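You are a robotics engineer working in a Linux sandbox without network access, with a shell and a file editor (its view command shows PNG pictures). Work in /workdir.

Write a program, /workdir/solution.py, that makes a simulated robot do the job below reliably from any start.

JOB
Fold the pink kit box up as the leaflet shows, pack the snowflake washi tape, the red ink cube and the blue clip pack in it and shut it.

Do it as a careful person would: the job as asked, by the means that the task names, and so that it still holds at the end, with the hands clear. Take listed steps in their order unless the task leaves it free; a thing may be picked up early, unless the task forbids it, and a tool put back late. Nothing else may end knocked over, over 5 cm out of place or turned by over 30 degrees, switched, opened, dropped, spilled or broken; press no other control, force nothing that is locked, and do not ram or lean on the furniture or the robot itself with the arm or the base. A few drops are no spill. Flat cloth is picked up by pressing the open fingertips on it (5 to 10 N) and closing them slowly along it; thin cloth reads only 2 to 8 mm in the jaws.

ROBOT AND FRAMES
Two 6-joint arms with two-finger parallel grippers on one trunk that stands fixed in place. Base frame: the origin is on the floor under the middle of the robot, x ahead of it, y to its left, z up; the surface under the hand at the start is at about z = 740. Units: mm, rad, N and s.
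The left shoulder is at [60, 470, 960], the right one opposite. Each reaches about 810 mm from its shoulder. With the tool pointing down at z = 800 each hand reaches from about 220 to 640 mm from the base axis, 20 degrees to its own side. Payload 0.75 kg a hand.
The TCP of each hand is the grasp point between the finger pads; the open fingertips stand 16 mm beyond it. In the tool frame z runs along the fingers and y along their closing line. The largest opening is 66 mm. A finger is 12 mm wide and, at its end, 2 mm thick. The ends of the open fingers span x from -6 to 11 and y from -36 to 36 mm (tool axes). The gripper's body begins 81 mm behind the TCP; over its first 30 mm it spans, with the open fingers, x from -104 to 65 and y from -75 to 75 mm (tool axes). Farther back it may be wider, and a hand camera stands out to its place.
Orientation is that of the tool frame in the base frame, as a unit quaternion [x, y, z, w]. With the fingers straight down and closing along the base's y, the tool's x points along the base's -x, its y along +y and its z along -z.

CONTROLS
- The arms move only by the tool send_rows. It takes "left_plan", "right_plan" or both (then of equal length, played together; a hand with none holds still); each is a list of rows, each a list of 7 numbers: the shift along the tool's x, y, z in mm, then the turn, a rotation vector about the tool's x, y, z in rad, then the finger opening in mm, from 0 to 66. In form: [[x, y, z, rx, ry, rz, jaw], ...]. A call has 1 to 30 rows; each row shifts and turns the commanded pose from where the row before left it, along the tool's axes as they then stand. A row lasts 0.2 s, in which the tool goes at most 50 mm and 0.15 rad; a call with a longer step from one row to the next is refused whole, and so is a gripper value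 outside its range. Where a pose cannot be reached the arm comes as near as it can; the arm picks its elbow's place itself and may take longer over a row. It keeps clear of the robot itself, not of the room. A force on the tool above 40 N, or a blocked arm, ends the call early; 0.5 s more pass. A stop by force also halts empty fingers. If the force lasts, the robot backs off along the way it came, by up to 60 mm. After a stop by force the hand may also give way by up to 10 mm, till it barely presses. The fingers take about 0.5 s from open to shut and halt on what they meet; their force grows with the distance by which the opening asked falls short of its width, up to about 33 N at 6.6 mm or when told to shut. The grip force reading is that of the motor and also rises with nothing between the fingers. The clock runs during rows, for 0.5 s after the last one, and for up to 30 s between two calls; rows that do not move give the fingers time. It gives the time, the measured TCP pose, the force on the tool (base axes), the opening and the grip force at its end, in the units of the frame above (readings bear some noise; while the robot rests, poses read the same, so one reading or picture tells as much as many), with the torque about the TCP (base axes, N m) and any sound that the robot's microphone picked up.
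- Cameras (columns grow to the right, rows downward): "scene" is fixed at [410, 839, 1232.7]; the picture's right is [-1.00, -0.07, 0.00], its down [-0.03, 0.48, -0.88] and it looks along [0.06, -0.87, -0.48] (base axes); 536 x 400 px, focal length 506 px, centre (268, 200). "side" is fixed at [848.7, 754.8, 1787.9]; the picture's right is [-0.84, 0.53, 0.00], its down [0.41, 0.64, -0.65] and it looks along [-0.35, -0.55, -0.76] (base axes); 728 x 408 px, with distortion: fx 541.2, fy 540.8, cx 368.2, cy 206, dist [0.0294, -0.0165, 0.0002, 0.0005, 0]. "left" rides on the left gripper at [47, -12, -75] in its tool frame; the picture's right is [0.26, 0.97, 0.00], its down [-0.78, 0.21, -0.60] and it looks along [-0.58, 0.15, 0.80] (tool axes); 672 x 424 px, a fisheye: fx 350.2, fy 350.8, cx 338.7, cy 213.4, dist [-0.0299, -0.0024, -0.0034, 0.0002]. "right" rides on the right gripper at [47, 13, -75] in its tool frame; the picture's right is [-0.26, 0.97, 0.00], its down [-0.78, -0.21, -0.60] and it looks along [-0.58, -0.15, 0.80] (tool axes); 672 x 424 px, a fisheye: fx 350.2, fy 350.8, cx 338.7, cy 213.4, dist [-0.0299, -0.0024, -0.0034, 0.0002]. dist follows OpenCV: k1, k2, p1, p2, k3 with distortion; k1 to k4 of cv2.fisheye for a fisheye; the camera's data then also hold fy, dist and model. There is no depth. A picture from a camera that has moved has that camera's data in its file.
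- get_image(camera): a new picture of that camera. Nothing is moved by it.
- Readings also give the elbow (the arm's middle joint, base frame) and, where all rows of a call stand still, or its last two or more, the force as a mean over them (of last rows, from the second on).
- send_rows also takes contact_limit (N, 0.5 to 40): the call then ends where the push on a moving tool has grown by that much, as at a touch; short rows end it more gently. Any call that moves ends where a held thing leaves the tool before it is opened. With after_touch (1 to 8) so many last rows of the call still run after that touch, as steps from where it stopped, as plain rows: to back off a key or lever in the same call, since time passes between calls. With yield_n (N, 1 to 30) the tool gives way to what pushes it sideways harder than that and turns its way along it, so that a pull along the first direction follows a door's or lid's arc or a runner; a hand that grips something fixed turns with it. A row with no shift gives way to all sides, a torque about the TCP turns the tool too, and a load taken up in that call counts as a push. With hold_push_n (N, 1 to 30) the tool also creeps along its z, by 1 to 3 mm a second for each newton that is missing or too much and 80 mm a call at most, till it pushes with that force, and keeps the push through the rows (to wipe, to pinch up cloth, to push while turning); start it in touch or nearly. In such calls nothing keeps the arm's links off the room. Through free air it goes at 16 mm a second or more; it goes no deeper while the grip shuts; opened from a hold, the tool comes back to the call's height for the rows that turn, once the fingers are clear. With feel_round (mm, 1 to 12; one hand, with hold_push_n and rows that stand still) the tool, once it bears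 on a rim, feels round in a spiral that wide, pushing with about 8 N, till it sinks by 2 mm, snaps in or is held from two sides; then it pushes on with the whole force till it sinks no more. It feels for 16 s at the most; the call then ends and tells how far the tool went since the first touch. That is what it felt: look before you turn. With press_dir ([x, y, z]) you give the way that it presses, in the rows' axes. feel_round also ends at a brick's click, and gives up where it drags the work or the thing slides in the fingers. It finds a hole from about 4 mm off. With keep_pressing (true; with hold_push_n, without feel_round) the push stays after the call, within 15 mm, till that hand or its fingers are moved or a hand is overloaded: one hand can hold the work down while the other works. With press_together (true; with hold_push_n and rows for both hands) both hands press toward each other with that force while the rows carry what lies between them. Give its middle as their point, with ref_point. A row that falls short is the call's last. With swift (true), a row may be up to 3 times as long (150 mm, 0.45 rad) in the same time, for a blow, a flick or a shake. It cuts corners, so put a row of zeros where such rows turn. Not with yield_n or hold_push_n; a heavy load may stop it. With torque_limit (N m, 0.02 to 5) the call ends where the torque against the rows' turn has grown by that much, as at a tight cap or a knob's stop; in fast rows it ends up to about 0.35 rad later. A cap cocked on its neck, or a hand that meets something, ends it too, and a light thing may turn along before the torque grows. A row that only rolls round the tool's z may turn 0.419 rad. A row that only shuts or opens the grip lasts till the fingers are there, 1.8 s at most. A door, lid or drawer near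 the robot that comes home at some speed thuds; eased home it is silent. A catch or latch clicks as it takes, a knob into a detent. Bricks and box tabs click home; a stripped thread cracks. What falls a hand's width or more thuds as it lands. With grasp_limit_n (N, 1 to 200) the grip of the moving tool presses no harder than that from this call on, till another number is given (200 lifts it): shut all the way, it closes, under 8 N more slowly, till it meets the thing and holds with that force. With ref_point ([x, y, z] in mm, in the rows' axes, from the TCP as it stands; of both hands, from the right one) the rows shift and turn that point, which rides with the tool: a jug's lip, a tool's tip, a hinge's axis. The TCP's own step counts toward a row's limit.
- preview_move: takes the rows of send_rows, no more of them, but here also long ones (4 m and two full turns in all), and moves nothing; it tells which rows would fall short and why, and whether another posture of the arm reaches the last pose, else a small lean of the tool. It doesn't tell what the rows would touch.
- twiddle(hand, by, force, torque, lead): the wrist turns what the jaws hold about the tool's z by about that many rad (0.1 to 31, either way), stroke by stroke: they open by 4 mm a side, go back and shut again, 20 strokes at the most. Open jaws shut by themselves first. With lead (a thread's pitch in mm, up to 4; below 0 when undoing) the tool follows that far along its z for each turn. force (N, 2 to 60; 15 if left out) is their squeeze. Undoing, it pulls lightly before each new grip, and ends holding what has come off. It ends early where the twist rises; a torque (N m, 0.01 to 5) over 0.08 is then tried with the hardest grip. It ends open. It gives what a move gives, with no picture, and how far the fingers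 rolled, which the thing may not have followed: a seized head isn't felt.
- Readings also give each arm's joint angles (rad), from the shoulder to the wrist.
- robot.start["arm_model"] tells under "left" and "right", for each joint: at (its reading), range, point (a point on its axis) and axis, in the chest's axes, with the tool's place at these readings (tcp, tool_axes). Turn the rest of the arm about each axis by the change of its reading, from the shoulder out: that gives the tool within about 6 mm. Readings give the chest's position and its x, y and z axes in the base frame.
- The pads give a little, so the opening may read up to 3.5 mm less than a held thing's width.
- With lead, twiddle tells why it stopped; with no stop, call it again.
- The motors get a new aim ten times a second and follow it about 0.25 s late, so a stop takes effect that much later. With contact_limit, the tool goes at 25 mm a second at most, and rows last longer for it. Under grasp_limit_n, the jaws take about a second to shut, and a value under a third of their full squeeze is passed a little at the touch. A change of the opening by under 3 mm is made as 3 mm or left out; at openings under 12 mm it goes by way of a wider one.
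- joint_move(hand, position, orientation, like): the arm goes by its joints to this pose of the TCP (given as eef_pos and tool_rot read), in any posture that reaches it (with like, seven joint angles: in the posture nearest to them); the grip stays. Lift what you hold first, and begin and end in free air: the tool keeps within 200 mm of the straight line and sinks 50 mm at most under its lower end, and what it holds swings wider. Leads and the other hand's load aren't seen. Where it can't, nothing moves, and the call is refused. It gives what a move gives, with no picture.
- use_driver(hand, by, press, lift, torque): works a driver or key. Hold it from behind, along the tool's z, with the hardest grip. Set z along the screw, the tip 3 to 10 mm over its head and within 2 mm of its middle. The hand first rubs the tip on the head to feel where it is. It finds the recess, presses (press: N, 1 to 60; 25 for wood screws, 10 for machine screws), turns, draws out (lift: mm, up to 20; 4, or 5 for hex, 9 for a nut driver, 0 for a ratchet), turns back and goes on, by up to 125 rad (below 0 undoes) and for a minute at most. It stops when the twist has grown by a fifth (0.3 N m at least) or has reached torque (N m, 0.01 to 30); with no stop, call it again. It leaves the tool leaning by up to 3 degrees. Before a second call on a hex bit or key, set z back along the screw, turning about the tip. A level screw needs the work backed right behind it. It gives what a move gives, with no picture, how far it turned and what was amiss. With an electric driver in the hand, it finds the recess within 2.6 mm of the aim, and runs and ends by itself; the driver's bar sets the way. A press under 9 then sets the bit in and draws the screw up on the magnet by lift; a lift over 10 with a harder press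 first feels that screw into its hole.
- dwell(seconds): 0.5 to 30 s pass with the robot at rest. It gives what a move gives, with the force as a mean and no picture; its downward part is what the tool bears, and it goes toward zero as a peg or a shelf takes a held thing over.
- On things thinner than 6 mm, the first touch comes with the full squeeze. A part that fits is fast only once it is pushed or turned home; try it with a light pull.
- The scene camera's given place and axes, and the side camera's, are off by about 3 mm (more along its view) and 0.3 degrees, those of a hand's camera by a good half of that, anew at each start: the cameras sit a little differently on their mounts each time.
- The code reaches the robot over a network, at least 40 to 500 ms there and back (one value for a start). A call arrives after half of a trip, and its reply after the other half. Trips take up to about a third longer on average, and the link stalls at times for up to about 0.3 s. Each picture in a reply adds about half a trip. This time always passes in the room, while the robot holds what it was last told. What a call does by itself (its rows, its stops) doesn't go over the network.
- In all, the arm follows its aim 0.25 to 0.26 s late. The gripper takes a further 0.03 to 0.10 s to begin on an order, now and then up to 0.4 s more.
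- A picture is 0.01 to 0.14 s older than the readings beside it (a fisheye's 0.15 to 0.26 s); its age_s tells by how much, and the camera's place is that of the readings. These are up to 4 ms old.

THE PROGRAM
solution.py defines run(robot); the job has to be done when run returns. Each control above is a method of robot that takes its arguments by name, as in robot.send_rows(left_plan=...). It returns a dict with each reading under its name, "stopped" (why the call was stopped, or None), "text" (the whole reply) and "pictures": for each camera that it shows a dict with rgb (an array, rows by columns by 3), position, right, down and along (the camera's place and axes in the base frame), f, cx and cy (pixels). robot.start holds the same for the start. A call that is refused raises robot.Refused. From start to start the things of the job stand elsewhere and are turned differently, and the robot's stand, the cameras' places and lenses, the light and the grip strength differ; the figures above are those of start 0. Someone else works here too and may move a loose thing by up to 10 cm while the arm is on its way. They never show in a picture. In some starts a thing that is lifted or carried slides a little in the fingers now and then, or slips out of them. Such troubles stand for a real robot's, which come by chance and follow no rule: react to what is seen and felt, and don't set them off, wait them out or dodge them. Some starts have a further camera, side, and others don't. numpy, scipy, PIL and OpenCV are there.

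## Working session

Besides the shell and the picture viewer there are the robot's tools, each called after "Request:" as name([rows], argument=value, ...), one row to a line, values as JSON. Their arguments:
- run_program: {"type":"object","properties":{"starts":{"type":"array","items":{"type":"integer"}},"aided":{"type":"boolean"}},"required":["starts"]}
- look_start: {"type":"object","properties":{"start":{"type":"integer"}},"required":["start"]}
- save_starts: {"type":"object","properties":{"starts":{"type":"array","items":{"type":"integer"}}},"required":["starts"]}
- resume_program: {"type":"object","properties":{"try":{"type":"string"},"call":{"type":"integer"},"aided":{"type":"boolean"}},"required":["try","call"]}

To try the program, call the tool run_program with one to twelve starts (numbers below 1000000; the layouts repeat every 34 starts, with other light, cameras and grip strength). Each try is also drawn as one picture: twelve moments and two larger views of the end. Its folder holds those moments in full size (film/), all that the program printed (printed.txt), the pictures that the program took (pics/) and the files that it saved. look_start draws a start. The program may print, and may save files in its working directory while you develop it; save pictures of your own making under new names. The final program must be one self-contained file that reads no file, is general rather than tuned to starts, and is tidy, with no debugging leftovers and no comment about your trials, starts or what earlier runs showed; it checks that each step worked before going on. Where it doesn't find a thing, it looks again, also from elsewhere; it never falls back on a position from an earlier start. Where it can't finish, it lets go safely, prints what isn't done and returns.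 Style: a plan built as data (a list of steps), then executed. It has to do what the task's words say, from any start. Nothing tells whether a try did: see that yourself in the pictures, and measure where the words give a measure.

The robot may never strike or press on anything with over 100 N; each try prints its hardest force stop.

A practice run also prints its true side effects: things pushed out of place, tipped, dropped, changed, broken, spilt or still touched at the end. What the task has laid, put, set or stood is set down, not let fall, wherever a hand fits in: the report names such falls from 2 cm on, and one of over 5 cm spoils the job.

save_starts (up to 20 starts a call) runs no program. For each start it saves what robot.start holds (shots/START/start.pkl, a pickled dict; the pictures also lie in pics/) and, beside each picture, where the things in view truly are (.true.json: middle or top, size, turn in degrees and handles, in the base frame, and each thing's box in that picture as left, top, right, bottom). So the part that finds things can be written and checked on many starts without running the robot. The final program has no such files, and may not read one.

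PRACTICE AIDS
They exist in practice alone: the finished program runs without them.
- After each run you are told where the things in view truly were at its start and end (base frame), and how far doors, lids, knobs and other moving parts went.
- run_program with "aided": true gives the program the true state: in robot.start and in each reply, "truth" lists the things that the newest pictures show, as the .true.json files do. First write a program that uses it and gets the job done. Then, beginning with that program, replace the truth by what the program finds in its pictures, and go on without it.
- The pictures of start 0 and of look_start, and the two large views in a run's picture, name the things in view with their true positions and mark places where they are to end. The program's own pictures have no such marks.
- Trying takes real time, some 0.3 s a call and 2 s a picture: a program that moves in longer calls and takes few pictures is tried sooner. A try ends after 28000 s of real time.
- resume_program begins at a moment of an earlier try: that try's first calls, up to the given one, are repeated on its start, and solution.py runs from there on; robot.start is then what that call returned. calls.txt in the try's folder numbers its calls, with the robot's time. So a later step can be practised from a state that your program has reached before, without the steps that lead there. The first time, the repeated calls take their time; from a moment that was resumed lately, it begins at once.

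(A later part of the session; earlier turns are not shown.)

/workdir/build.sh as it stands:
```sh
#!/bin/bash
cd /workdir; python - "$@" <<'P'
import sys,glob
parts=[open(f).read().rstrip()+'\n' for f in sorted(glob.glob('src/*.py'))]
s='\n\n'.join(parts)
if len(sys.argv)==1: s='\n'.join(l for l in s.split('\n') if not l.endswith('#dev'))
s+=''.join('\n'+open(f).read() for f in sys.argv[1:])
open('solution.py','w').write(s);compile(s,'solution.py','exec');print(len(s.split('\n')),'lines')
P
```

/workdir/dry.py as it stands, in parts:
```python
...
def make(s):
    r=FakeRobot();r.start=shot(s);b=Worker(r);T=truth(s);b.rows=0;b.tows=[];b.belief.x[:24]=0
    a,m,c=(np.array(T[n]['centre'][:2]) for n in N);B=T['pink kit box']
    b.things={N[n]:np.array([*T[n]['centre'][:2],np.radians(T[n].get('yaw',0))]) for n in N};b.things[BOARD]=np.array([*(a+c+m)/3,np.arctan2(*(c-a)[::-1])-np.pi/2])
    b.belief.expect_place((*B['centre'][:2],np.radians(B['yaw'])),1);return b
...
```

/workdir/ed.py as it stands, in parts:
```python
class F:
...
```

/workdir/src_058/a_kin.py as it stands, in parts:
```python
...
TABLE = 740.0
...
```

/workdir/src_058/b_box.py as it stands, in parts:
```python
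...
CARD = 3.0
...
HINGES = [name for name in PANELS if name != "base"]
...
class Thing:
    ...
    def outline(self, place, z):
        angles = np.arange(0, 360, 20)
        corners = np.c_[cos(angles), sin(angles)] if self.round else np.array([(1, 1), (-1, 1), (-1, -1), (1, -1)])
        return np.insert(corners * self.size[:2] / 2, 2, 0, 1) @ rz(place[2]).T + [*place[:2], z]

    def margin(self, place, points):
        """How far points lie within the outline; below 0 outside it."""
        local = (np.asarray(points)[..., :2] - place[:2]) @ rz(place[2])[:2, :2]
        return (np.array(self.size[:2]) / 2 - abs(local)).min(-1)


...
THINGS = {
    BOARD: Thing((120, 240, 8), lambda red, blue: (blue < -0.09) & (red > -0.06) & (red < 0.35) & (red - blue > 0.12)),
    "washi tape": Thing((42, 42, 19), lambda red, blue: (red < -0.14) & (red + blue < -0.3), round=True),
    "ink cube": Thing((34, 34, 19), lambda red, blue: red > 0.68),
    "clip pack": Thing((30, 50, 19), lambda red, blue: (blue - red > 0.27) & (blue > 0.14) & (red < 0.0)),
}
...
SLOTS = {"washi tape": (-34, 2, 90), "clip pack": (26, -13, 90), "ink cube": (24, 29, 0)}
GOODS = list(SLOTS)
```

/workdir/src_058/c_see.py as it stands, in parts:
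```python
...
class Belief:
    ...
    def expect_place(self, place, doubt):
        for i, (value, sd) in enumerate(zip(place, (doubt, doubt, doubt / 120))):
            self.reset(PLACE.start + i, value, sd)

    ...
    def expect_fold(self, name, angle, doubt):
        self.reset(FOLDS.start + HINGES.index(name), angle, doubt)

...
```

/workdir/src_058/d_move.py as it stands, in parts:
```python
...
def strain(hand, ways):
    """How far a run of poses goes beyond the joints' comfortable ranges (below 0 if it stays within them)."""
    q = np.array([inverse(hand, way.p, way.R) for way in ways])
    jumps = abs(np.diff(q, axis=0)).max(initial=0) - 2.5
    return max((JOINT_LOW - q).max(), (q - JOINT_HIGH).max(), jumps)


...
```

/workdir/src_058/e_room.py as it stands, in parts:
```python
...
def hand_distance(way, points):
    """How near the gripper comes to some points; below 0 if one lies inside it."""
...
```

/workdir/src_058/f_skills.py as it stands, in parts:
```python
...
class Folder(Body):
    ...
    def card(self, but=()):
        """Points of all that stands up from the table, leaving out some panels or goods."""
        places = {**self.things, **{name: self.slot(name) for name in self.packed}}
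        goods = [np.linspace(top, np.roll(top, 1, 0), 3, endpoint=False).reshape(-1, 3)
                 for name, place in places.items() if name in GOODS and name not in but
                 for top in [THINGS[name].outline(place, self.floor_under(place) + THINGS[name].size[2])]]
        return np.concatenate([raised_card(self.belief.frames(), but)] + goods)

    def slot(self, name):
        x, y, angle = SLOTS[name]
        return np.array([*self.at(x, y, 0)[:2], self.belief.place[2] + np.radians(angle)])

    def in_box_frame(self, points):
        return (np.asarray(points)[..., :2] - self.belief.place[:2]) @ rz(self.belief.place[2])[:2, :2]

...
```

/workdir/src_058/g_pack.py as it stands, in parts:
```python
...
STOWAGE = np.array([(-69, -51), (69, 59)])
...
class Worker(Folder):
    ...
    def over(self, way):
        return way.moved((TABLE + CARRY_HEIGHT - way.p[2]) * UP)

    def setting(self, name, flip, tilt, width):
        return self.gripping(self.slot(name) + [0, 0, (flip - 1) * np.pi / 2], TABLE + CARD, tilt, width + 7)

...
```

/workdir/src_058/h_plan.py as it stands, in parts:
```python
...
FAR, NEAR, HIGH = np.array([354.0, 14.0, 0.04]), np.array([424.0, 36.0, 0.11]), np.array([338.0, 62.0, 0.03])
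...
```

```bash
cd /workdir && cat dry.py; cat harness.py; cat x0.py; grep -n -A32 "^def hand_distance\|^def room\|^def hand_points\|^FINGER\|^HAND" src/e_room.py | head -150
```

```text
"dry run of the whole plan from true layouts: perfect arms, no pictures.  python dry.py [-n STEPS] STARTS"
from off import *
import os
N={'snowflake washi tape':'washi tape','red ink cube':'ink cube','blue clip pack':'clip pack'}
OUT=[]
def _p(*a):
    t=' '.join(map(str,a)).strip()
    if t.startswith('plan') and float(t.split()[1])>=int(os.environ.get('LIM',0)) or t.startswith('re-anchor'): return
    OUT.append(t[:90])
import builtins,off;_print=builtins.print;off.print=_p
class FakeRobot:
    class Refused(Exception): pass
def _play(b,steps,free=False,**o):
    f=sys._getframe(1)
    while f.f_code.co_name in('move','together'): f=f.f_back
    for h,ways in steps.items():
        a=b.arms[h];s=strain(h,ways)
        if s>0.03: OUT.append(f'STRAIN {h} {s:.2f} {f.f_code.co_name}:{f.f_lineno}')
        for w in ways: a.rows_to(w)
        a.q=a.q_aim.copy();a.opening=max(a.aim.jaw,30 if b.taken_from else 8.4 if f.f_code.co_name=='roll_over' else 2.0)
    b.rows+=max(map(len,steps.values()))
def _jump(b,h,way):
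    a=b.arms[h];a.q=a.q_aim=inverse(h,way.p,way.R);a.assume_command(a.q,"exact");a.aim=way
Body.play=_play;Body.jump=_jump;Body.picture=lambda b,c:None;Body.wait=lambda b,s:None;Body.look=lambda b,c,g=None:True;Worker.check_load=lambda b,n:setattr(b.arms["right"],"opening",THINGS[n].size[0]-1.5)
Belief.update=lambda B,v,g=[{}]:bool([B.expect_folds(g[0],1) if 'lid flap' in g[0] else 0])
class _V:
    def hide(s,p): pass
Body.picture=lambda b,c:_V()
def _fb(b,g=[{}],reach=0):
    for k,a in g[0].items(): b.belief.expect_fold(k,a,1)
    b.park()
Worker.bare_board_under=lambda b,w:True;Worker.find_box=_fb;Worker.spot=lambda b,v,n,s:True
_tow=Folder.tow
def tow(b,g):
    r=_tow(b,g);b.tows.append(b.belief.place);return r
Folder.tow=tow
def make(s):
    r=FakeRobot();r.start=shot(s);b=Worker(r);T=truth(s);b.rows=0;b.tows=[];b.belief.x[:24]=0
    a,m,c=(np.array(T[n]['centre'][:2]) for n in N);B=T['pink kit box']
    b.things={N[n]:np.array([*T[n]['centre'][:2],np.radians(T[n].get('yaw',0))]) for n in N};b.things[BOARD]=np.array([*(a+c+m)/3,np.arctan2(*(c-a)[::-1])-np.pi/2])
    b.belief.expect_place((*B['centre'][:2],np.radians(B['yaw'])),1);return b
if __name__=='__main__':
    A=sys.argv[1:];n=len(PLAN)
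    if A[0]=='-n': n=int(A[1]);A=A[2:]
    for s in map(int,A):
        b=make(s);t=time.time();o=[]
        for i,st in enumerate(PLAN[:n]):
            OUT.clear();k=len(b.tows);ok=carry_out(b,st)
            if OUT or len(b.tows)>k or not ok: o.append(f"[{i}{'' if ok else ' FAILED'}] "+(f'tows {len(b.tows)-k} ' if len(b.tows)>k else '')+'; '.join(OUT[:5]))
            if not ok: break
        _print(s,f'rows {b.rows} cpu {time.time()-t:.0f}',' '.join(o),flush=True)

# ================= dev harness
import pickle,os,builtins,traceback,sys as _sys,time as _time
np.set_printoptions(precision=1,suppress=True,linewidth=200)
_LOG=open('log.txt','a')
def print(*a,**k):
    builtins.print(*a,**k,file=_LOG,flush=True)
    if a and str(a[0]).startswith(('Not done','The box is')): builtins.print(str(a[0])[:70])
def _short(n): return 'flap' if n=='lid flap' else 'lid' if n=='lid' else ''.join(w[0] for w in n.split())
LAST={};TN={'washi tape':'snowflake washi tape','ink cube':'red ink cube','clip pack':'blue clip pack','board':'goods board'}
class Spy:
    def __init__(s,robot,n=0): s.r=robot;s.start=robot.start;s.Refused=robot.Refused;s.n=n;s.T={};s.t=0;s.note(robot.start)
    def note(s,r):
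        s.t=r.get('t',s.t);s.last=r
        for t in r.get('truth',[]): s.T[t['name'].replace('pink kit box ','')]=t
    def __getattr__(s,name):
        f=getattr(s.r,name)
        def g(**k):
            s.n+=1;r=f(**k);s.note(r)
            extra=[l for l in r['text'].split('\n') if not l.startswith(('left_','right_','t:','chest','truth'))and l.strip()]
            if name!='get_image' and (r['stopped'] or any(w in ' '.join(extra) for w in('short','ound','click','commanded','heard'))): print('   !',s.n,' | '.join(e for e in extra if 'joints allow' not in e)[:230])
            return r
        return g
def show(body,tag,hand=None):
    s=body.robot;b=s.T.get('pink kit box');B=body.belief;o=f"{s.n} {tag}"
    if b: o+=f" {b['centre'][0]:.0f},{b['centre'][1]:.0f},{b['yaw']:.0f} "+(f"z{b['centre'][2]-741:.0f} t{b['tilt']} " if b['centre'][2]>742.5 else '')+' '.join(f"{_short(n)}={t['now']:.0f}" for n,t in s.T.items() if 'now' in t and abs(t['now']-LAST.get(n,0))>0.9)
    LAST.update({n:t['now'] for n,t in s.T.items() if 'now' in t and abs(t['now']-LAST.get(n,0))>0.9})
    if hand:
        a=body.arms[hand];R=rz(B.place[2]);f=lambda v:','.join(f'{x:.0f}' for x in v);o+=f" |@{f(R.T@(a.pose[0]-[*B.place[:2],740]))} e {f(R.T@(a.pose[0]-a.aim.p))} F {f(R.T@a.force)} o{a.opening}"
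    print(o)
def overlay(v,frames,span=4):
    im=v.rgb.copy();i,p,_,_=visible_edges(frames,v.eye)
    for u in v.project(p):
        if abs(u).max()<2000: cv2.circle(im,tuple((u*8).astype(int)),7,(0,0,255),-1,cv2.LINE_AA,3)
    i,p,m,g,n=v.card_edges(frames,span)
    for u,mm in zip(v.project(p),m): cv2.circle(im,tuple((u*8).astype(int)),8,(0,200,0) if abs(mm)<1.5 else (255,120,0),-1,cv2.LINE_AA,3)
    return im
_update=Belief.update;SPY=[None]
def _upd(B,view,guesses=({},)):
    pre=(B.x.copy(),B.P.copy());ok=_update(B,view,guesses);s=SPY[0];n=s.n;tag=f'{n:04d}_{view.camera}'
    bad=' '.join(f"{_short(k)}={a:.0f}"+(f"/{s.T[k]['now']:.0f}" if k in s.T else '') for k,a in B.angles.items() if (abs(a-s.T[k]['now'])>(1.5 if 'wing' in k else 4.5) if k in s.T else abs(a)>3))
    pic=dict(view.data);pic['rgb']=cv2.imencode('.png',view.rgb)[1]
    if not ok or any(abs(a-s.T[k]['now'])>8 for k,a in B.angles.items() if k in s.T) or B.quality[0]<0.68*B.quality[1]:
        pickle.dump(dict(camera=view.camera,pic=pic,x=pre[0],P=pre[1],mounts=B.mounts,guesses=guesses,T=dict(s.T)),open(f'look_{tag}.pkl','wb'))
    cv2.imwrite(f'ov_{tag}.jpg',overlay(view,B.frames())[...,::-1])
    b=s.T.get('pink kit box');e=np.array([*(B.place[:2]-b['centre'][:2]),np.degrees(wrap(B.place[2]-np.radians(b['yaw'])))]) if b else B.place*[1,1,57.3]
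    print(f"   look {n} {view.camera} {'ok' if ok else 'FAIL'} {B.quality[0]}/{B.quality[1]} s{B.surprise:.0f} {e} {bad}");return ok
Belief.update=_upd
_spot=Worker.spot
def _sp(b,view,name,span):
    ok=_spot(b,view,name,span);t=b.robot.T.get(TN[name]);p=b.things.get(name)
    e=np.array([*(p[:2]-t['centre'][:2]),np.degrees(p[2])-t.get('yaw',0)]) if t and ok else p
    if ok:
        im=view.rgb.copy();fl=TABLE if name==BOARD else b.floor_under(p)
        for z in(fl,fl+THINGS[name].size[2]): cv2.polylines(im,[np.clip(view.project(THINGS[name].outline(p,z)),-999,2000).round().astype(np.int32)],True,(255,255,0))
        cv2.imwrite(f'ov_{b.robot.n:04d}_{name.split()[-1]}.jpg',im[...,::-1])
    print(f"   spot {b.robot.n} {view.camera} {name} {'ok' if ok else 'FAIL'} {b.quality:.2f} {e}",t and [round(c) for c in t['centre']]);return ok
Worker.spot=_sp
def save(body,tag):
    A={h:{k:(vars(v) if k=='aim' else v) for k,v in vars(a).items() if k!='belief'} for h,a in body.arms.items()}
    rest={k:v for k,v in vars(body).items() if k not in('robot','belief','arms','taken_from')}
    pickle.dump(dict(B=vars(body.belief),A=A,rest=rest,n=body.robot.n,T=body.robot.T),open(f'ck_{tag}.pkl','wb'))
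def begin(robot,ck=None):
    if not ck:
        SPY[0]=Spy(robot);return _Worker(SPY[0])
    d=pickle.load(open(ck,'rb'));b=_Worker.__new__(_Worker);b.things={};b.taken_from=None;b.folding=False;b.wing_folds={};b.packed=[];vars(b).update(d['rest']);SPY[0]=b.robot=Spy(robot,d['n']);b.robot.T={**d['T'],**b.robot.T}
    b.belief=Belief.__new__(Belief);vars(b.belief).update(d['B']);b.arms={}
    for h,v in d['A'].items():
        a=b.arms[h]=Arm.__new__(Arm);vars(a).update(v);a.aim=Way(**v['aim']);a.belief=b.belief
    return b
_play=Body.play;QUIET={'touch_down','let_up'}
def _pl(b,steps,free=False,**o):
    f=_sys._getframe(1)
    while f.f_code.co_name in('move','play','_pl','_pl3','together','rise'): f=f.f_back
    try: _play(b,steps,free,**o)
    finally:
        if not free and f.f_code.co_name not in QUIET: show(b,f"{f.f_code.co_name[:9]}:{f.f_lineno} {list(steps)[0][0]}",list(steps)[0])
Body.play=_pl
_carry=carry_out;_Worker=Worker;_run=run;_ALL=list(PLAN);_T0=_time.time()
def carry_out(b,step):
    if _sys._getframe(1).f_code.co_name!='run': return _carry(b,step)
    i=next(k for k,s in enumerate(_ALL) if s is step);save(b,i);print(f'== {i} {step.what}: call {b.robot.n} t {b.robot.t:.0f} real {_time.time()-_T0:.0f}')
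    ok=_carry(b,step);show(b,'-> '+('done' if ok else 'FAILED'))
    if step is PLAN[-1]: save(b,i+1)
    return ok
def drive(robot,first=0,last=99,ck=None,prepare=None):
    global Worker
    b=begin(robot,ck);PLAN[:]=_ALL[first:last];Worker=lambda robot:b
    if prepare: prepare(b)
    try: _run(robot)
    except Exception: print(traceback.format_exc());builtins.print(traceback.format_exc()[-400:])
    print(f'== end: call {b.robot.n} t {b.robot.t:.0f} real {_time.time()-_T0:.0f}',' '.join(f"{_short(n)}={t['now']:.0f}" for n,t in b.robot.T.items() if 'now' in t))
def run(robot): drive(robot)
10:HAND_BLOCKS = np.array([(-30, 18, 75, 97, 121), (-40, 32, 36, 97, 250),
11-                        (-108, -30, 22, 91, 156), (20, 55, 22, 80, 105)])
12-BLOCK_POINTS = np.array([(x, y, -d) for low, high, half, near, far in HAND_BLOCKS
13-                         for x in np.linspace(low, high, 3) for y in np.linspace(-half, half, 2 + half // 15)
14-                         for d in np.linspace(near, far, 2 + (far - near) // 40)])
15:FINGER_POINTS = np.array([(x, y, -d) for d in (0, 15, 30, 48, 75) for y in (0, min(27, 1.5 + 0.51 * d))
16-                          for x in (max(-33, -5 - 0.54 * d), min(24, 5 + 0.37 * d))])
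17-
18-
19:def hand_points(way):
20-    finger = FINGER_POINTS + [0, way.jaw / 2, 0]
21-    return np.vstack([BLOCK_POINTS, finger, finger * [1, -1, 1]]) @ way.R.T + way.p
22-
23-
24:def hand_distance(way, points):
25-    """How near the gripper comes to some points; below 0 if one lies inside it."""
26-    x, y, z = ((points - way.p) @ way.R).T
27-    depth, y = -z, abs(y)
28-    back = y - way.jaw / 2
29-    parts = [[z, -back, 0.89 * (back - 1.5 - 0.51 * depth), back - 27, depth - 100,
30-              0.94 * (x - 5 - 0.37 * depth), 0.88 * (-x - 5 - 0.54 * depth), x - 24, -x - 33]]
31-    parts += [[low - x, x - high, y - half, near - depth, depth - far] for low, high, half, near, far in HAND_BLOCKS]
32-    return min(np.max(part, 0).min(initial=99) for part in parts)
33-
34-
35-def face_points(outline):
36-    """Points spread over a panel's face."""
37-    a = np.array(outline, float)
38-    ticks = [np.arange(low + 6, high, 12) for low, high in zip(a.min(0), a.max(0))]
39-    grid = np.stack(np.meshgrid(*ticks), -1).reshape(-1, 2)
40-    inside = [cv2.pointPolygonTest(a.astype(np.float32), tuple(p), False) > 0 for p in grid]
41-    return np.insert(grid[inside], 2, 0, 1)
42-
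43-
44-CARD_POINTS = {name: np.vstack([EDGE_POINT[EDGE_PANEL == i], face_points(PANELS[name][3])])
45-               for i, name in enumerate(PANELS)}
46-
47-
48-def card_points(frames, but=()):
49-    """Points of the card, leaving out some panels and all that hangs on them."""
50-    return np.concatenate([CARD_POINTS[name] @ R.T + t for name, (R, t) in frames.items()
51-                           if not set(but) & set(lineage(name))])
52-
53-
54-def raised_card(frames, but=()):
55-    points = card_points(frames, but)
56-    return points[points[:, 2] > TABLE + 12]
--
59:def room(hand, ways, card, others=(), slack=0.0):
60-    """The least room, in mm to spare, that a hand has along some poses: to the joints' limits with some slack,
61-    the table, the robot's stand, the leaflet's easel, points of card and the other hand in some poses."""
62-    spare = min(30.0, 100 * (slack - strain(hand, ways)))
63-    if spare < 0:
64-        return spare - 100
65-    theirs = np.concatenate([hand_points(way) for way in others] or [NOTHING])
66-    for way in ways:
67-        points = hand_points(way)
68-        x, z = points[:, 0], points[:, 2]
69-        spare = min(spare, z[:len(BLOCK_POINTS)].min() - TABLE - 12,
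70-                    np.maximum(x - STAND_EDGE, z - STAND_TOP).min() - 4, (FAR_EDGE + 0.45 * (z - TABLE) - x).min(),
71-                    2 * hand_distance(way, card) - 6, hand_distance(way, theirs) - 12)
72-    return spare
73-
74-
75-def passage(hand, steps, card, others):
76-    """The least room on a route; away from its ends, and between its steps too, the card gets a wider berth."""
77-    out = lambda way: min(np.linalg.norm(way.p - end.p) for end in (steps[0], steps[-1]))
78-    slack = max(0.0, strain(hand, steps[:1]) + 0.04)
79-    spare = room(hand, [step for step in steps if out(step) > 15] or steps[-1:], card, others, slack)
80-    for a, b in zip(steps, steps[1:]):
81-        if spare > -20 and hand_distance(a, card) < 60:
82-            between = [a.toward(b, share) for share in (0.25, 0.5, 0.75, 1)]
83-            spare = min([spare] + [hand_distance(way, card) - min(11, out(way) / 6 - 3) for way in between])
84-    return spare
85-
86-
87-def climb(hand, way, height):
88-    """Ways that bring a hand to a height: first straight up, then by the shoulder, which is never out of reach."""
89-    up = way.moved(UP * max(0.0, TABLE + min(height, 110) - way.p[2]))
90-    q = inverse(hand, up.p, up.R)
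91-    q[1] -= max(0.0, TABLE + height - up.p[2]) / np.linalg.norm((up.p - SHOULDER[hand])[:2])
```

```bash
cd /workdir && sed -n 170,192p src/f_skills.py; ls runs/05[1-4]_start*/ck_21.pkl | head -30; cat off.py; grep -n "^PANELS" -A32 src/b_box.py
```

```text
    def hinge(self, name):
        R, t = self.belief.frames()[name]
        return t + R @ [*PANELS[name][1], 0]

    def card(self, but=()):
        """Points of all that stands up from the table, leaving out some panels or goods."""
        places = {**self.things, **{name: self.slot(name) for name in self.packed}}
        goods = [np.linspace(top, np.roll(top, 1, 0), 3, endpoint=False).reshape(-1, 3)
                 for name, place in places.items() if name in GOODS and name not in but
                 for top in [THINGS[name].outline(place, self.floor_under(place) + THINGS[name].size[2])]]
        return np.concatenate([raised_card(self.belief.frames(), but)] + goods)

    def slot(self, name):
        x, y, angle = SLOTS[name]
        return np.array([*self.at(x, y, 0)[:2], self.belief.place[2] + np.radians(angle)])

    def in_box_frame(self, points):
        return (np.asarray(points)[..., :2] - self.belief.place[:2]) @ rz(self.belief.place[2])[:2, :2]

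    def floor_under(self, place):
        if (abs(self.in_box_frame(place)) < PANELS["base"][3][1]).all():
            return TABLE + CARD
runs/051_start15/ck_21.pkl
runs/051_start16/ck_21.pkl
runs/051_start17/ck_21.pkl
runs/051_start18/ck_21.pkl
runs/051_start19/ck_21.pkl
runs/051_start20/ck_21.pkl
runs/051_start21/ck_21.pkl
runs/051_start22/ck_21.pkl
runs/051_start33/ck_21.pkl
runs/051_start4/ck_21.pkl
runs/051_start5/ck_21.pkl
runs/051_start9/ck_21.pkl
runs/052_start17/ck_21.pkl
runs/052_start23/ck_21.pkl
runs/052_start24/ck_21.pkl
runs/052_start25/ck_21.pkl
runs/052_start26/ck_21.pkl
runs/052_start27/ck_21.pkl
runs/052_start28/ck_21.pkl
runs/052_start30/ck_21.pkl
runs/052_start31/ck_21.pkl
runs/053_start35/ck_21.pkl
runs/053_start36/ck_21.pkl
runs/053_start37/ck_21.pkl
runs/053_start38/ck_21.pkl
runs/053_start40/ck_21.pkl
runs/053_start41/ck_21.pkl
runs/053_start44/ck_21.pkl
runs/054_start39/ck_21.pkl
runs/054_start40/ck_21.pkl
"offline helpers"
import glob,pickle,json,sys,time
for f in sorted(glob.glob('/workdir/'+__import__('os').environ.get('SRC','src')+'/*.py')): exec(compile(open(f).read(),f,'exec'))
from PIL import Image
np.set_printoptions(precision=2,suppress=True,linewidth=200)
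FLAT={n:0. for n in HINGES}
def draw(v,frames,span=4):
    im=v.rgb.copy();i,p,_,_=visible_edges(frames,v.eye)
    for u in v.project(p):
        if abs(u).max()<2000: cv2.circle(im,tuple((u*8).astype(int)),7,(0,0,255),-1,cv2.LINE_AA,3)
    i,p,m,g,n=v.card_edges(frames,span)
    for u,mm in zip(v.project(p),m): cv2.circle(im,tuple((u*8).astype(int)),8,(0,200,0) if abs(mm)<1.5 else (255,120,0),-1,cv2.LINE_AA,3)
    return im
def sheet(ims,n=2,f='v/a.png',scale=1):
    h=max(i.shape[0] for i in ims);w=max(i.shape[1] for i in ims)
    ims=[np.pad(i,((0,h-i.shape[0]),(0,w-i.shape[1]),(0,0))) for i in ims];ims+=[ims[0]*0]*(-len(ims)%n)
    im=np.vstack([np.hstack(ims[i:i+n]) for i in range(0,len(ims),n)])
    Image.fromarray(cv2.resize(im,None,fx=scale,fy=scale,interpolation=cv2.INTER_AREA)).save(f)
def shot(s): return pickle.load(open(f'/workdir/shots/{s}/start.pkl','rb'))
def mounts_of(st):
    M={}
    for h in HANDS:
        v=View(h,st['pictures'][h]);R=Rotation.from_quat(st[h+'_tool_rot']).as_matrix();p=np.array(st[h+'_eef_pos'])+R@TIPS
        M[h]=(R.T@(v.eye-p),R.T@v.axes)
    return M
def truth(s):
    T={}
    for f in glob.glob(f'/workdir/shots/{s}/pics/*.true.json')+glob.glob(f'/workdir/shots/{s}/*.true.json'):
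        d=json.load(open(f))
        for t in (d if isinstance(d,list) else d.get('things',d)): T[t['name']]=t
    return T
23:PANELS = {
24-    "base": (None, (0, 0), (0, 1), symmetric([(77, -67), (77, 67)])),
25-    **both_sides("side", "base", (76.5, 0), (1, 0), [(76.5, -64.4), (123.8, -64.4), (123.8, 64.4), (76.5, 64.4)]),
26-    **both_sides("front ear", "side", (100, -63.2), (0, -1),
27-                 [(79.7, -123.2), (111.6, -123.2), (122, -101), (122, -63.2), (79.7, -63.2)]),
28-    **both_sides("back ear", "side", (100, 63.2), (0, 1),
29-                 [(79.8, 63.2), (122, 63.2), (122, 97.5), (111.2, 118.1), (79.8, 118.1)]),
30-    "front wall": ("base", (0, -66.5), (0, -1), symmetric([(77, -114.8), (77, -66.5)])),
31-    "wall top": ("front wall", (0, -113.6), (0, -1), symmetric([(73.8, -121), (73.8, -113.6)])),
32-    "inner wall": ("wall top", (0, -120.3), (0, -1), symmetric([(71, -164.8), (73.8, -120.3)])),
33-    "back wall": ("base", (0, 66.5), (0, 1), symmetric([(77, 66.5), (77, 114.9)])),
34-    "lid": ("back wall", (0, 113.4), (0, 1), symmetric([(73.4, 113.4), (73.4, 237.7)])),
35-    **both_sides("lid wing", "lid", (72, 175), (1, 0),
36-                 [(72, 119.7), (85, 123.4), (96, 134.5), (105, 148.5), (111.7, 162), (111.7, 215), (72, 231)]),
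37-    "lid flap": ("lid", (0, 236.2), (0, 1), symmetric([(68, 236.2), (56, 276)])),
38-}
39-HINGES = [name for name in PANELS if name != "base"]
40-
41-
42-def lineage(name):
43-    return [] if name == "base" else lineage(PANELS[name][0]) + [name]
44-
45-
46-def outline_samples(spacing=4.0):
47-    """Points round each panel's outline: its number, place, outward normal and whether it is a cut edge."""
48-    rows = []
49-    for i, (name, (_, hinge, outward, outline)) in enumerate(PANELS.items()):
50-        creases = [(h, o) for n, (parent, h, o, _) in PANELS.items() if parent == name or (n == name and parent)]
51-        for a, b in zip(np.array(outline), np.roll(outline, -1, 0)):
52-            count = max(1, int(np.linalg.norm(b - a) / spacing))
53-            along = unit(b - a)
54-            for p in a + (b - a) * (np.arange(count)[:, None] + 0.5) / count:
55-                cut = all(abs((p - h) @ o) > 1.6 or abs(along @ o) > 0.1 for h, o in creases)
```

```bash
cd /workdir && cat > t36.py <<'P'
"slot study: finger clearance to card, by slot and closing direction, in real pre-packing states"
import sys;sys.argv=sys.argv[:1]+['x']
from dry import *
import dry
def load(f):
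    d=pickle.load(open(f,'rb'));b=make(0);B=b.belief
    ang={k:t['now'] for k,t in d['T'].items() if 'now' in t}
    B.expect_place(FAR,1)
    for k,a in ang.items():
        if k in HINGES: B.expect_fold(k,a,1)
    b.things={};return b,ang
def clear(b,name,slot,others=()):
    SLOTS[name]=slot;b.packed=list(others);card=b.card([name]);best=[]
    for flip in (1,-1):
        for tilt in (0,-14,14):
            w=b.setting(name,flip,tilt,THINGS[name].size[0]);s=strain('right',[w,b.over(w)])
            best.append((hand_distance(w,card)-abs(tilt)/8-(99 if s>0 else 0),flip,tilt))
    return max(best)
if __name__=='__main__':
    b,ang=load('runs/053_start36/ck_21.pkl');dry._print({k:round(a) for k,a in ang.items()})
    for name,a in (('washi tape',90),('ink cube',0),('ink cube',90),('clip pack',90),('clip pack',0)):
        dry._print(name,a,'x',list(range(-44,45,8)))
        for y in range(39,-30,-6):
            dry._print(f'{y:4d}',' '.join(f'{max(-9,clear(b,name,(x,y,a))[0]):3.0f}' for x in range(-44,45,8)))
P
python t36.py
```

```text
{'right side': 89, 'right front ear': 90, 'front wall': 89, 'wall top': 90, 'right back ear': 85, 'inner wall': 89, 'left front ear': 90, 'left side': 89, 'back wall': 36, 'left back ear': 86, 'left lid wing': 92, 'lid': 26, 'lid flap': 55, 'right lid wing': 92}
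washi tape 90 x [-44, -36, -28, -20, -12, -4, 4, 12, 20, 28, 36, 44]
  39  -3  -4  -4  -4  -4  -1   0   1  -6  -6  -6  -6
  33  -9  -9  -9  -7  -4   3   4   1  -6  -8  -9  -9
  27  -7  -6  -5  -3  -0   3   4   1  -2  -4  -6  -7
  21  -2  -1  -0   1   3   5   5   4   2   1  -1  -2
  15   3   4   5   6   7   9   9   7   7   5   4   3
   9   8   9  10  11  11  13  13  11  11  10   9   9
   3  13  14  14  15  15  15  15  15  15  14  14  13
  -3   9   9   9   9   9   9   9   9   9   9   9   9
  -9   4   4   4   4   4   4   4   4   4   4   4   4
 -15  -1  -1  -1  -1  -1  -1  -1  -1  -1  -1  -1  -1
 -21  -7  -7  -7  -7  -7  -7  -7  -7  -7  -7  -7  -7
 -27  -9  -9  -9  -9  -9  -9  -9  -9  -9  -9  -9  -9
ink cube 0 x [-44, -36, -28, -20, -12, -4, 4, 12, 20, 28, 36, 44]
  39  -8  -1   5   8  14  15  15  14   8   1  -5  -9
  33  -8  -1   6  11  16  20  20  16   8   1  -6  -9
  27  -8  -1   6  13  17  24  24  17  13   1  -5  -9
  21  -8  -1   6  13  20  24  24  20  13   6  -6  -9
  15  -8  -1   6  13  20  27  27  20  13   6  -1  -9
   9  -8  -1   6  13  20  27  27  20  13   6  -1  -8
   3  -8  -1   6  13  20  27  27  20  13   6  -1  -8
  -3  -8  -1   6  13  20  27  27  20  13   6  -1  -8
  -9  -8  -1   6  13  20  27  27  20  13   6  -1  -8
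 -15  -8  -1   6  13  20  23  23  20  13   6  -1  -8
 -21  -8  -1   6  13  18  19  19  18  13   6  -1  -8
 -27  -8  -1   6  12  16  20  20  15  12   6  -1  -8
ink cube 90 x [-44, -36, -28, -20, -12, -4, 4, 12, 20, 28, 36, 44]
  39  -7  -8  -8  -8  -4  -1   0   1  -7  -9  -9  -9
  33  -8  -8  -6  -4  -2   3   4   1  -3  -6  -7  -9
  27  -3  -3  -2  -1   2   4   4   2   1  -1  -3  -4
  21   2   2   3   4   6   7   8   7   6   4   2   1
  15   7   7   8   9   9  11  12   9   9   9   8   7
   9  12  13  14  14  13  15  15  14  14  14  13  12
   3  13  17  18  18  18  18  18  18  18  18  16  13
  -3  13  13  13  13  13  13  13  13  13  13  13  13
  -9   7   7   7   7   7   7   7   7   7   7   7   7
 -15   2   2   2   2   2   2   2   2   2   2   2   2
 -21  -3  -3  -3  -3  -3  -3  -3  -3  -3  -3  -3  -3
 -27  -9  -9  -9  -9  -9  -9  -9  -9  -9  -9  -9  -9
clip pack 90 x [-44, -36, -28, -20, -12, -4, 4, 12, 20, 28, 36, 44]
  39  -9  -9  -9  -7  -4  -1   0   1  -6  -8  -9  -9
  33  -7  -6  -5  -3  -0   3   4   1  -2  -4  -6  -7
  27  -2  -1  -1   1   3   5   5   4   2   1  -1  -2
  21   3   4   5   5   7   9   9   7   7   5   4   3
  15   8   9  10  11  11  13  13  11  11  10   9   9
   9  14  15  15  15  15  17  17  15  15  16  15  14
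   3  15  17  19  20  20  20  20  20  20  19  16  15
  -3  13  15  15  15  15  15  15  15  15  15  15  13
  -9   9   9   9   9   9   9   9   9   9   9   9   9
 -15   4   4   4   4   4   4   4   4   4   4   4   4
 -21  -1  -1  -1  -1  -1  -1  -1  -1  -1  -1  -1  -1
 -27  -7  -7  -7  -7  -7  -7  -7  -7  -7  -7  -7  -7
clip pack 0 x [-44, -36, -28, -20, -12, -4, 4, 12, 20, 28, 36, 44]
  39  -6   1   5  10  14  15  15  14  10   2  -4  -9
  33  -6   1   8  11  18  20  20  18  10   2  -4  -9
  27  -6   1   8  15  18  26  26  18  15   2  -4  -9
  21  -6   1   8  15  22  26  26  22  15   8  -4  -9
  15  -6   1   8  15  22  28  28  22  15   8   1  -9
   9  -6   1   8  15  22  29  29  22  15   8   1  -6
   3  -6   1   8  15  22  29  29  22  15   8   1  -6
  -3  -6   1   8  15  22  27  27  22  15   8   1  -6
  -9  -6   1   8  15  22  29  29  22  15   8   1  -6
 -15  -6   1   8  15  22  23  23  22  15   8   1  -6
 -21  -6   1   8  15  18  19  19  18  15   8   1  -6
 -27  -6   1   8  12  18  20  20  15  12   8   1  -6
```

```bash
cd /workdir && cat > t37.py <<'P'
from t36 import *
from scipy.optimize import differential_evolution
import itertools,multiprocessing as mp
b,ang=load('runs/053_start36/ck_21.pkl');ORDER=['washi tape','ink cube','clip pack']
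CARD0=b.card();CARD0=CARD0[abs(b.in_box_frame(CARD0)).max(1)<130]
def ring(n):
    top=THINGS[n].outline(b.slot(n),TABLE+CARD+19);return np.linspace(top,np.roll(top,1,0),2 if THINGS[n].round else 9,endpoint=False).reshape(-1,3)
def parts(x,A):
    for i,n in enumerate(ORDER): SLOTS[n]=(x[2*i],x[2*i+1],A[i])
    R=[ring(n) for n in ORDER];o=[]
    for i,n in enumerate(ORDER):
        pts=np.concatenate([CARD0]+R[:i])
        o.append(max(hand_distance(b.setting(n,f,0,THINGS[n].size[0]),pts) for f in OK[A[i]]))
    for i,j in ((0,1),(0,2),(1,2)):
        d=np.linalg.norm(R[i][:,None]-R[j],axis=2).min();ins=max(THINGS[ORDER[j]].margin(b.slot(ORDER[j]),R[i]).max(),0)
        o.append(-ins if ins else d)
    for r in R:
        l=b.in_box_frame(r);o.append(min((l-STOWAGE[0]).min(),(STOWAGE[1]-l).min()))
    return np.array(o)
OK={}
for a in (0,90):
    SLOTS['ink cube']=(0,0,a);OK[a]=[f for f in (1,-1) if strain('right',[b.setting('ink cube',f,0,34)])<=0]
def opt(A):
    r=differential_evolution(lambda x:np.log(np.exp(-parts(x,A)/2).sum()),[(-46,46),(-32,40)]*3,seed=1,maxiter=90,popsize=12,tol=1e-3,polish=False)
    return A,r.x.round(),parts(r.x.round(),A).round()
if __name__=='__main__':
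    dry._print(OK)
    for r in mp.Pool(8).map(opt,list(itertools.product((0,90),repeat=3))): dry._print(*r)
    ORDER=['washi tape','clip pack','ink cube'];dry._print(parts([-34,2,26,-13,24,29],(90,90,0)).round())
P
nproc; time OMP_NUM_THREADS=1 python t37.py
```

```text
2
{0: [1, -1], 90: [1, -1]}
(0, 0, 0) [ 17. -19.  24.  30. -28.  20.] [12. 10.  7. 11. 12. 20. 11. 12. 14.]
(0, 0, 90) [-18.  27. -21. -22.  33.  -5.] [11. 12. 13. 11. 10. 12. 11. 12. 11.]
(0, 90, 0) [-15. -24.  38.   2. -21.  28.] [14. 16. 14. 16.  6. 27.  6. 14.  6.]
(0, 90, 90) [ -1.  31. -41.  -8.  34. -11.] [14.  8.  7. 11.  8. 33.  7. 11. 10.]
(90, 0, 0) [ 36.   2. -23.  33. -24. -17.] [14. 10. 11. 24. 24.  8. 12.  9.  9.]
(90, 0, 90) [ 16.  17.  20. -28. -36.  -7.] [ 5. 11. 11.  7.  8. 14. 21.  6.  8.]
(90, 90, 0) [-40.  -5.  44.  -6.   4.  27.] [ 7. 10.  6. 46.  9.  8.  8.  8.  7.]
(90, 90, 90) [ 40.  -3.   2.  34. -34.  -9.] [ 9.  5.  9.  8. 28. 11.  8.  8. 10.]
[14.  6.  9. 14. 21. 10. 14. 18. 13.]
real	0m37.445s
user	1m10.591s
sys	0m0.213s
```

```bash
cd /workdir && cat > t38.py <<'P'
from t36 import *
import t37
from t37 import b,CARD0,ring,OK
from scipy.optimize import differential_evolution
import itertools,multiprocessing as mp
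for n in GOODS:
    t=THINGS[n];t.size=(t.size[0],t.size[1]+5,t.size[2])
def parts(x,A,ORDER=['washi tape','ink cube','clip pack']):
    for i,n in enumerate(ORDER): SLOTS[n]=(x[2*i],x[2*i+1],A[i])
    R=[ring(n) for n in ORDER];o=[]
    for i,n in enumerate(ORDER):
        w=b.setting(n,1,0,THINGS[n].size[0]),b.setting(n,-1,0,THINGS[n].size[0])
        o.append(max(min(hand_distance(v,CARD0)+2,hand_distance(v,np.concatenate(R[:i])) if i else 99) for v in w))
    for i,j in ((0,1),(0,2),(1,2)):
        d=np.linalg.norm(R[i][:,None]-R[j],axis=2).min();ins=max(THINGS[ORDER[j]].margin(b.slot(ORDER[j]),R[i]).max(),0)
        o.append(-ins if ins else d)
    for r in R:
        l=b.in_box_frame(r);o.append(3+min((l-STOWAGE[0]).min(),(STOWAGE[1]-l).min()))
    return np.array(o)
def opt(A):
    A,seed=A[:3],A[3]
    r=differential_evolution(lambda x:np.log(np.exp(-parts(x,A)/2).sum()),[(-48,4),(-34,42)]+[(-48,48),(-34,42)]*2,seed=seed,maxiter=130,popsize=14,tol=1e-3,polish=False)
    return round(-2*r.fun,1),A,r.x.round(),parts(r.x.round(),A).round()
if __name__=='__main__':
    for r in sorted(mp.Pool(2).map(opt,list(itertools.product((0,90),(0,90),(0,90),(1,2)))),key=lambda r:-r[0]): dry._print(*r)
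    p=parts([-34,2,26,-13,24,29],(90,90,0),['washi tape','clip pack','ink cube']);dry._print(-2*np.log(np.exp(-p/2).sum()),p.round())
P
time OMP_NUM_THREADS=1 python t38.py
```

```text
6.8 (0, 0, 90) [-20.  29. -24. -24.  34.  -8.] [12. 12. 12. 10. 12. 14. 10. 10. 10.]
6.7 (0, 0, 90) [-20. -21. -24.  32.  34.  13.] [12. 12. 13. 10. 11. 14. 10. 10. 10.]
6.6 (0, 0, 0) [-18. -21. -25.  32.  29.  20.] [13. 11.  9. 10. 13. 22. 10. 10. 14.]
6.6 (0, 0, 0) [-18.  29. -25. -24.  29. -12.] [13. 11.  9. 10. 13. 22. 10. 10. 14.]
6.0 (0, 90, 90) [-18. -20.  38.  -7.  -2.  37.] [13. 11.  6. 16. 19. 12. 11. 14. 10.]
6.0 (0, 90, 90) [-17. -20.  37.  -7.  -2.  37.] [14. 11.  6. 14. 19. 12. 11. 15. 10.]
4.9 (90, 0, 0) [-36.  -0.  23.  35.  26. -19.] [14. 11. 11. 22. 24.  7. 13.  7.  8.]
4.9 (90, 0, 0) [-37.   5.  24. -27.  26.  27.] [14. 11. 12. 23. 25.  7. 12.  8.  8.]
4.9 (90, 90, 0) [-39.  -4.   2.  36.  25. -17.] [10.  6. 13.  9. 26.  9. 10.  9.  9.]
4.9 (90, 90, 0) [-39.  -4.   2.  37.  25. -17.] [10.  6. 13. 10. 26. 10. 10.  8.  9.]
4.6 (90, 0, 90) [-40.  -6.   0.  33.  35. -13.] [ 9.  8.  8.  8. 24. 12.  9.  9.  9.]
4.5 (90, 90, 90) [-39.  -3.   2.  37.  28. -14.] [11.  6.  7.  9. 16. 19. 10.  8. 16.]
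4.5 (90, 90, 90) [ -2.  33.  41.  -8. -34. -14.] [ 7.  9.  6. 12. 12. 28.  8. 11. 10.]
4.4 (0, 90, 0) [ -5.  31. -44. -11.  29. -18.] [15.  8.  9. 10.  7. 39.  8.  8.  8.]
4.2 (90, 0, 90) [-40.  12.   1. -26.  36.  18.] [ 8.  7.  8.  8. 25. 10.  9.  8.  8.]
4.0 (0, 90, 0) [  4. -24.  43.  15. -30.  26.] [17.  8.  8.  8.  7. 39.  7.  9.  9.]
5.186709805731497 [16.  8.  8.  9. 18.  8. 15. 18. 14.]
real	1m31.221s
user	2m48.706s
sys	0m0.107s
```

```bash
cd /workdir && python - <<'P'
from ed import F
f=F('b_')
f('SLOTS = {"washi tape": (-34, 2, 90), "clip pack": (26, -13, 90), "ink cube": (24, 29, 0)}','SLOTS = {"washi tape": (-20, 27, 0), "ink cube": (-23, -25, 0), "clip pack": (33, -6, 90)}')
P
grep -n "^SLOTS" src/b_box.py; (LIM=8 OMP_NUM_THREADS=1 timeout 560 python dry.py -n 24 0 2 4 6 8 10 12 > h1.txt &  LIM=8 OMP_NUM_THREADS=1 timeout 560 python dry.py -n 24 1 3 5 7 9 11 13 > h2.txt; wait); cat h1.txt h2.txt | sed 's/\[[0-9]\] [^[]*//g;s/\[1[0-9]\] [^[]*//g' | cut -c1-260
```

```text
142:SLOTS = {"washi tape": (-20, 27, 0), "ink cube": (-23, -25, 0), "clip pack": (33, -6, 90)}
0 rows 3513 cpu 23 
2 rows 3604 cpu 24 
4 rows 3558 cpu 26 
6 rows 3399 cpu 24 
8 rows 3399 cpu 24 
10 rows 3598 cpu 25 
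12 rows 3497 cpu 23 
1 rows 3665 cpu 24 
3 rows 3554 cpu 24 
5 rows 3471 cpu 24 
7 rows 3578 cpu 25 
9 rows 3613 cpu 25 
11 rows 3531 cpu 26 
13 rows 3717 cpu 27 
```

```bash
cd /workdir && ./build.sh harness.py x0.py
```

```text
2184 lines
```

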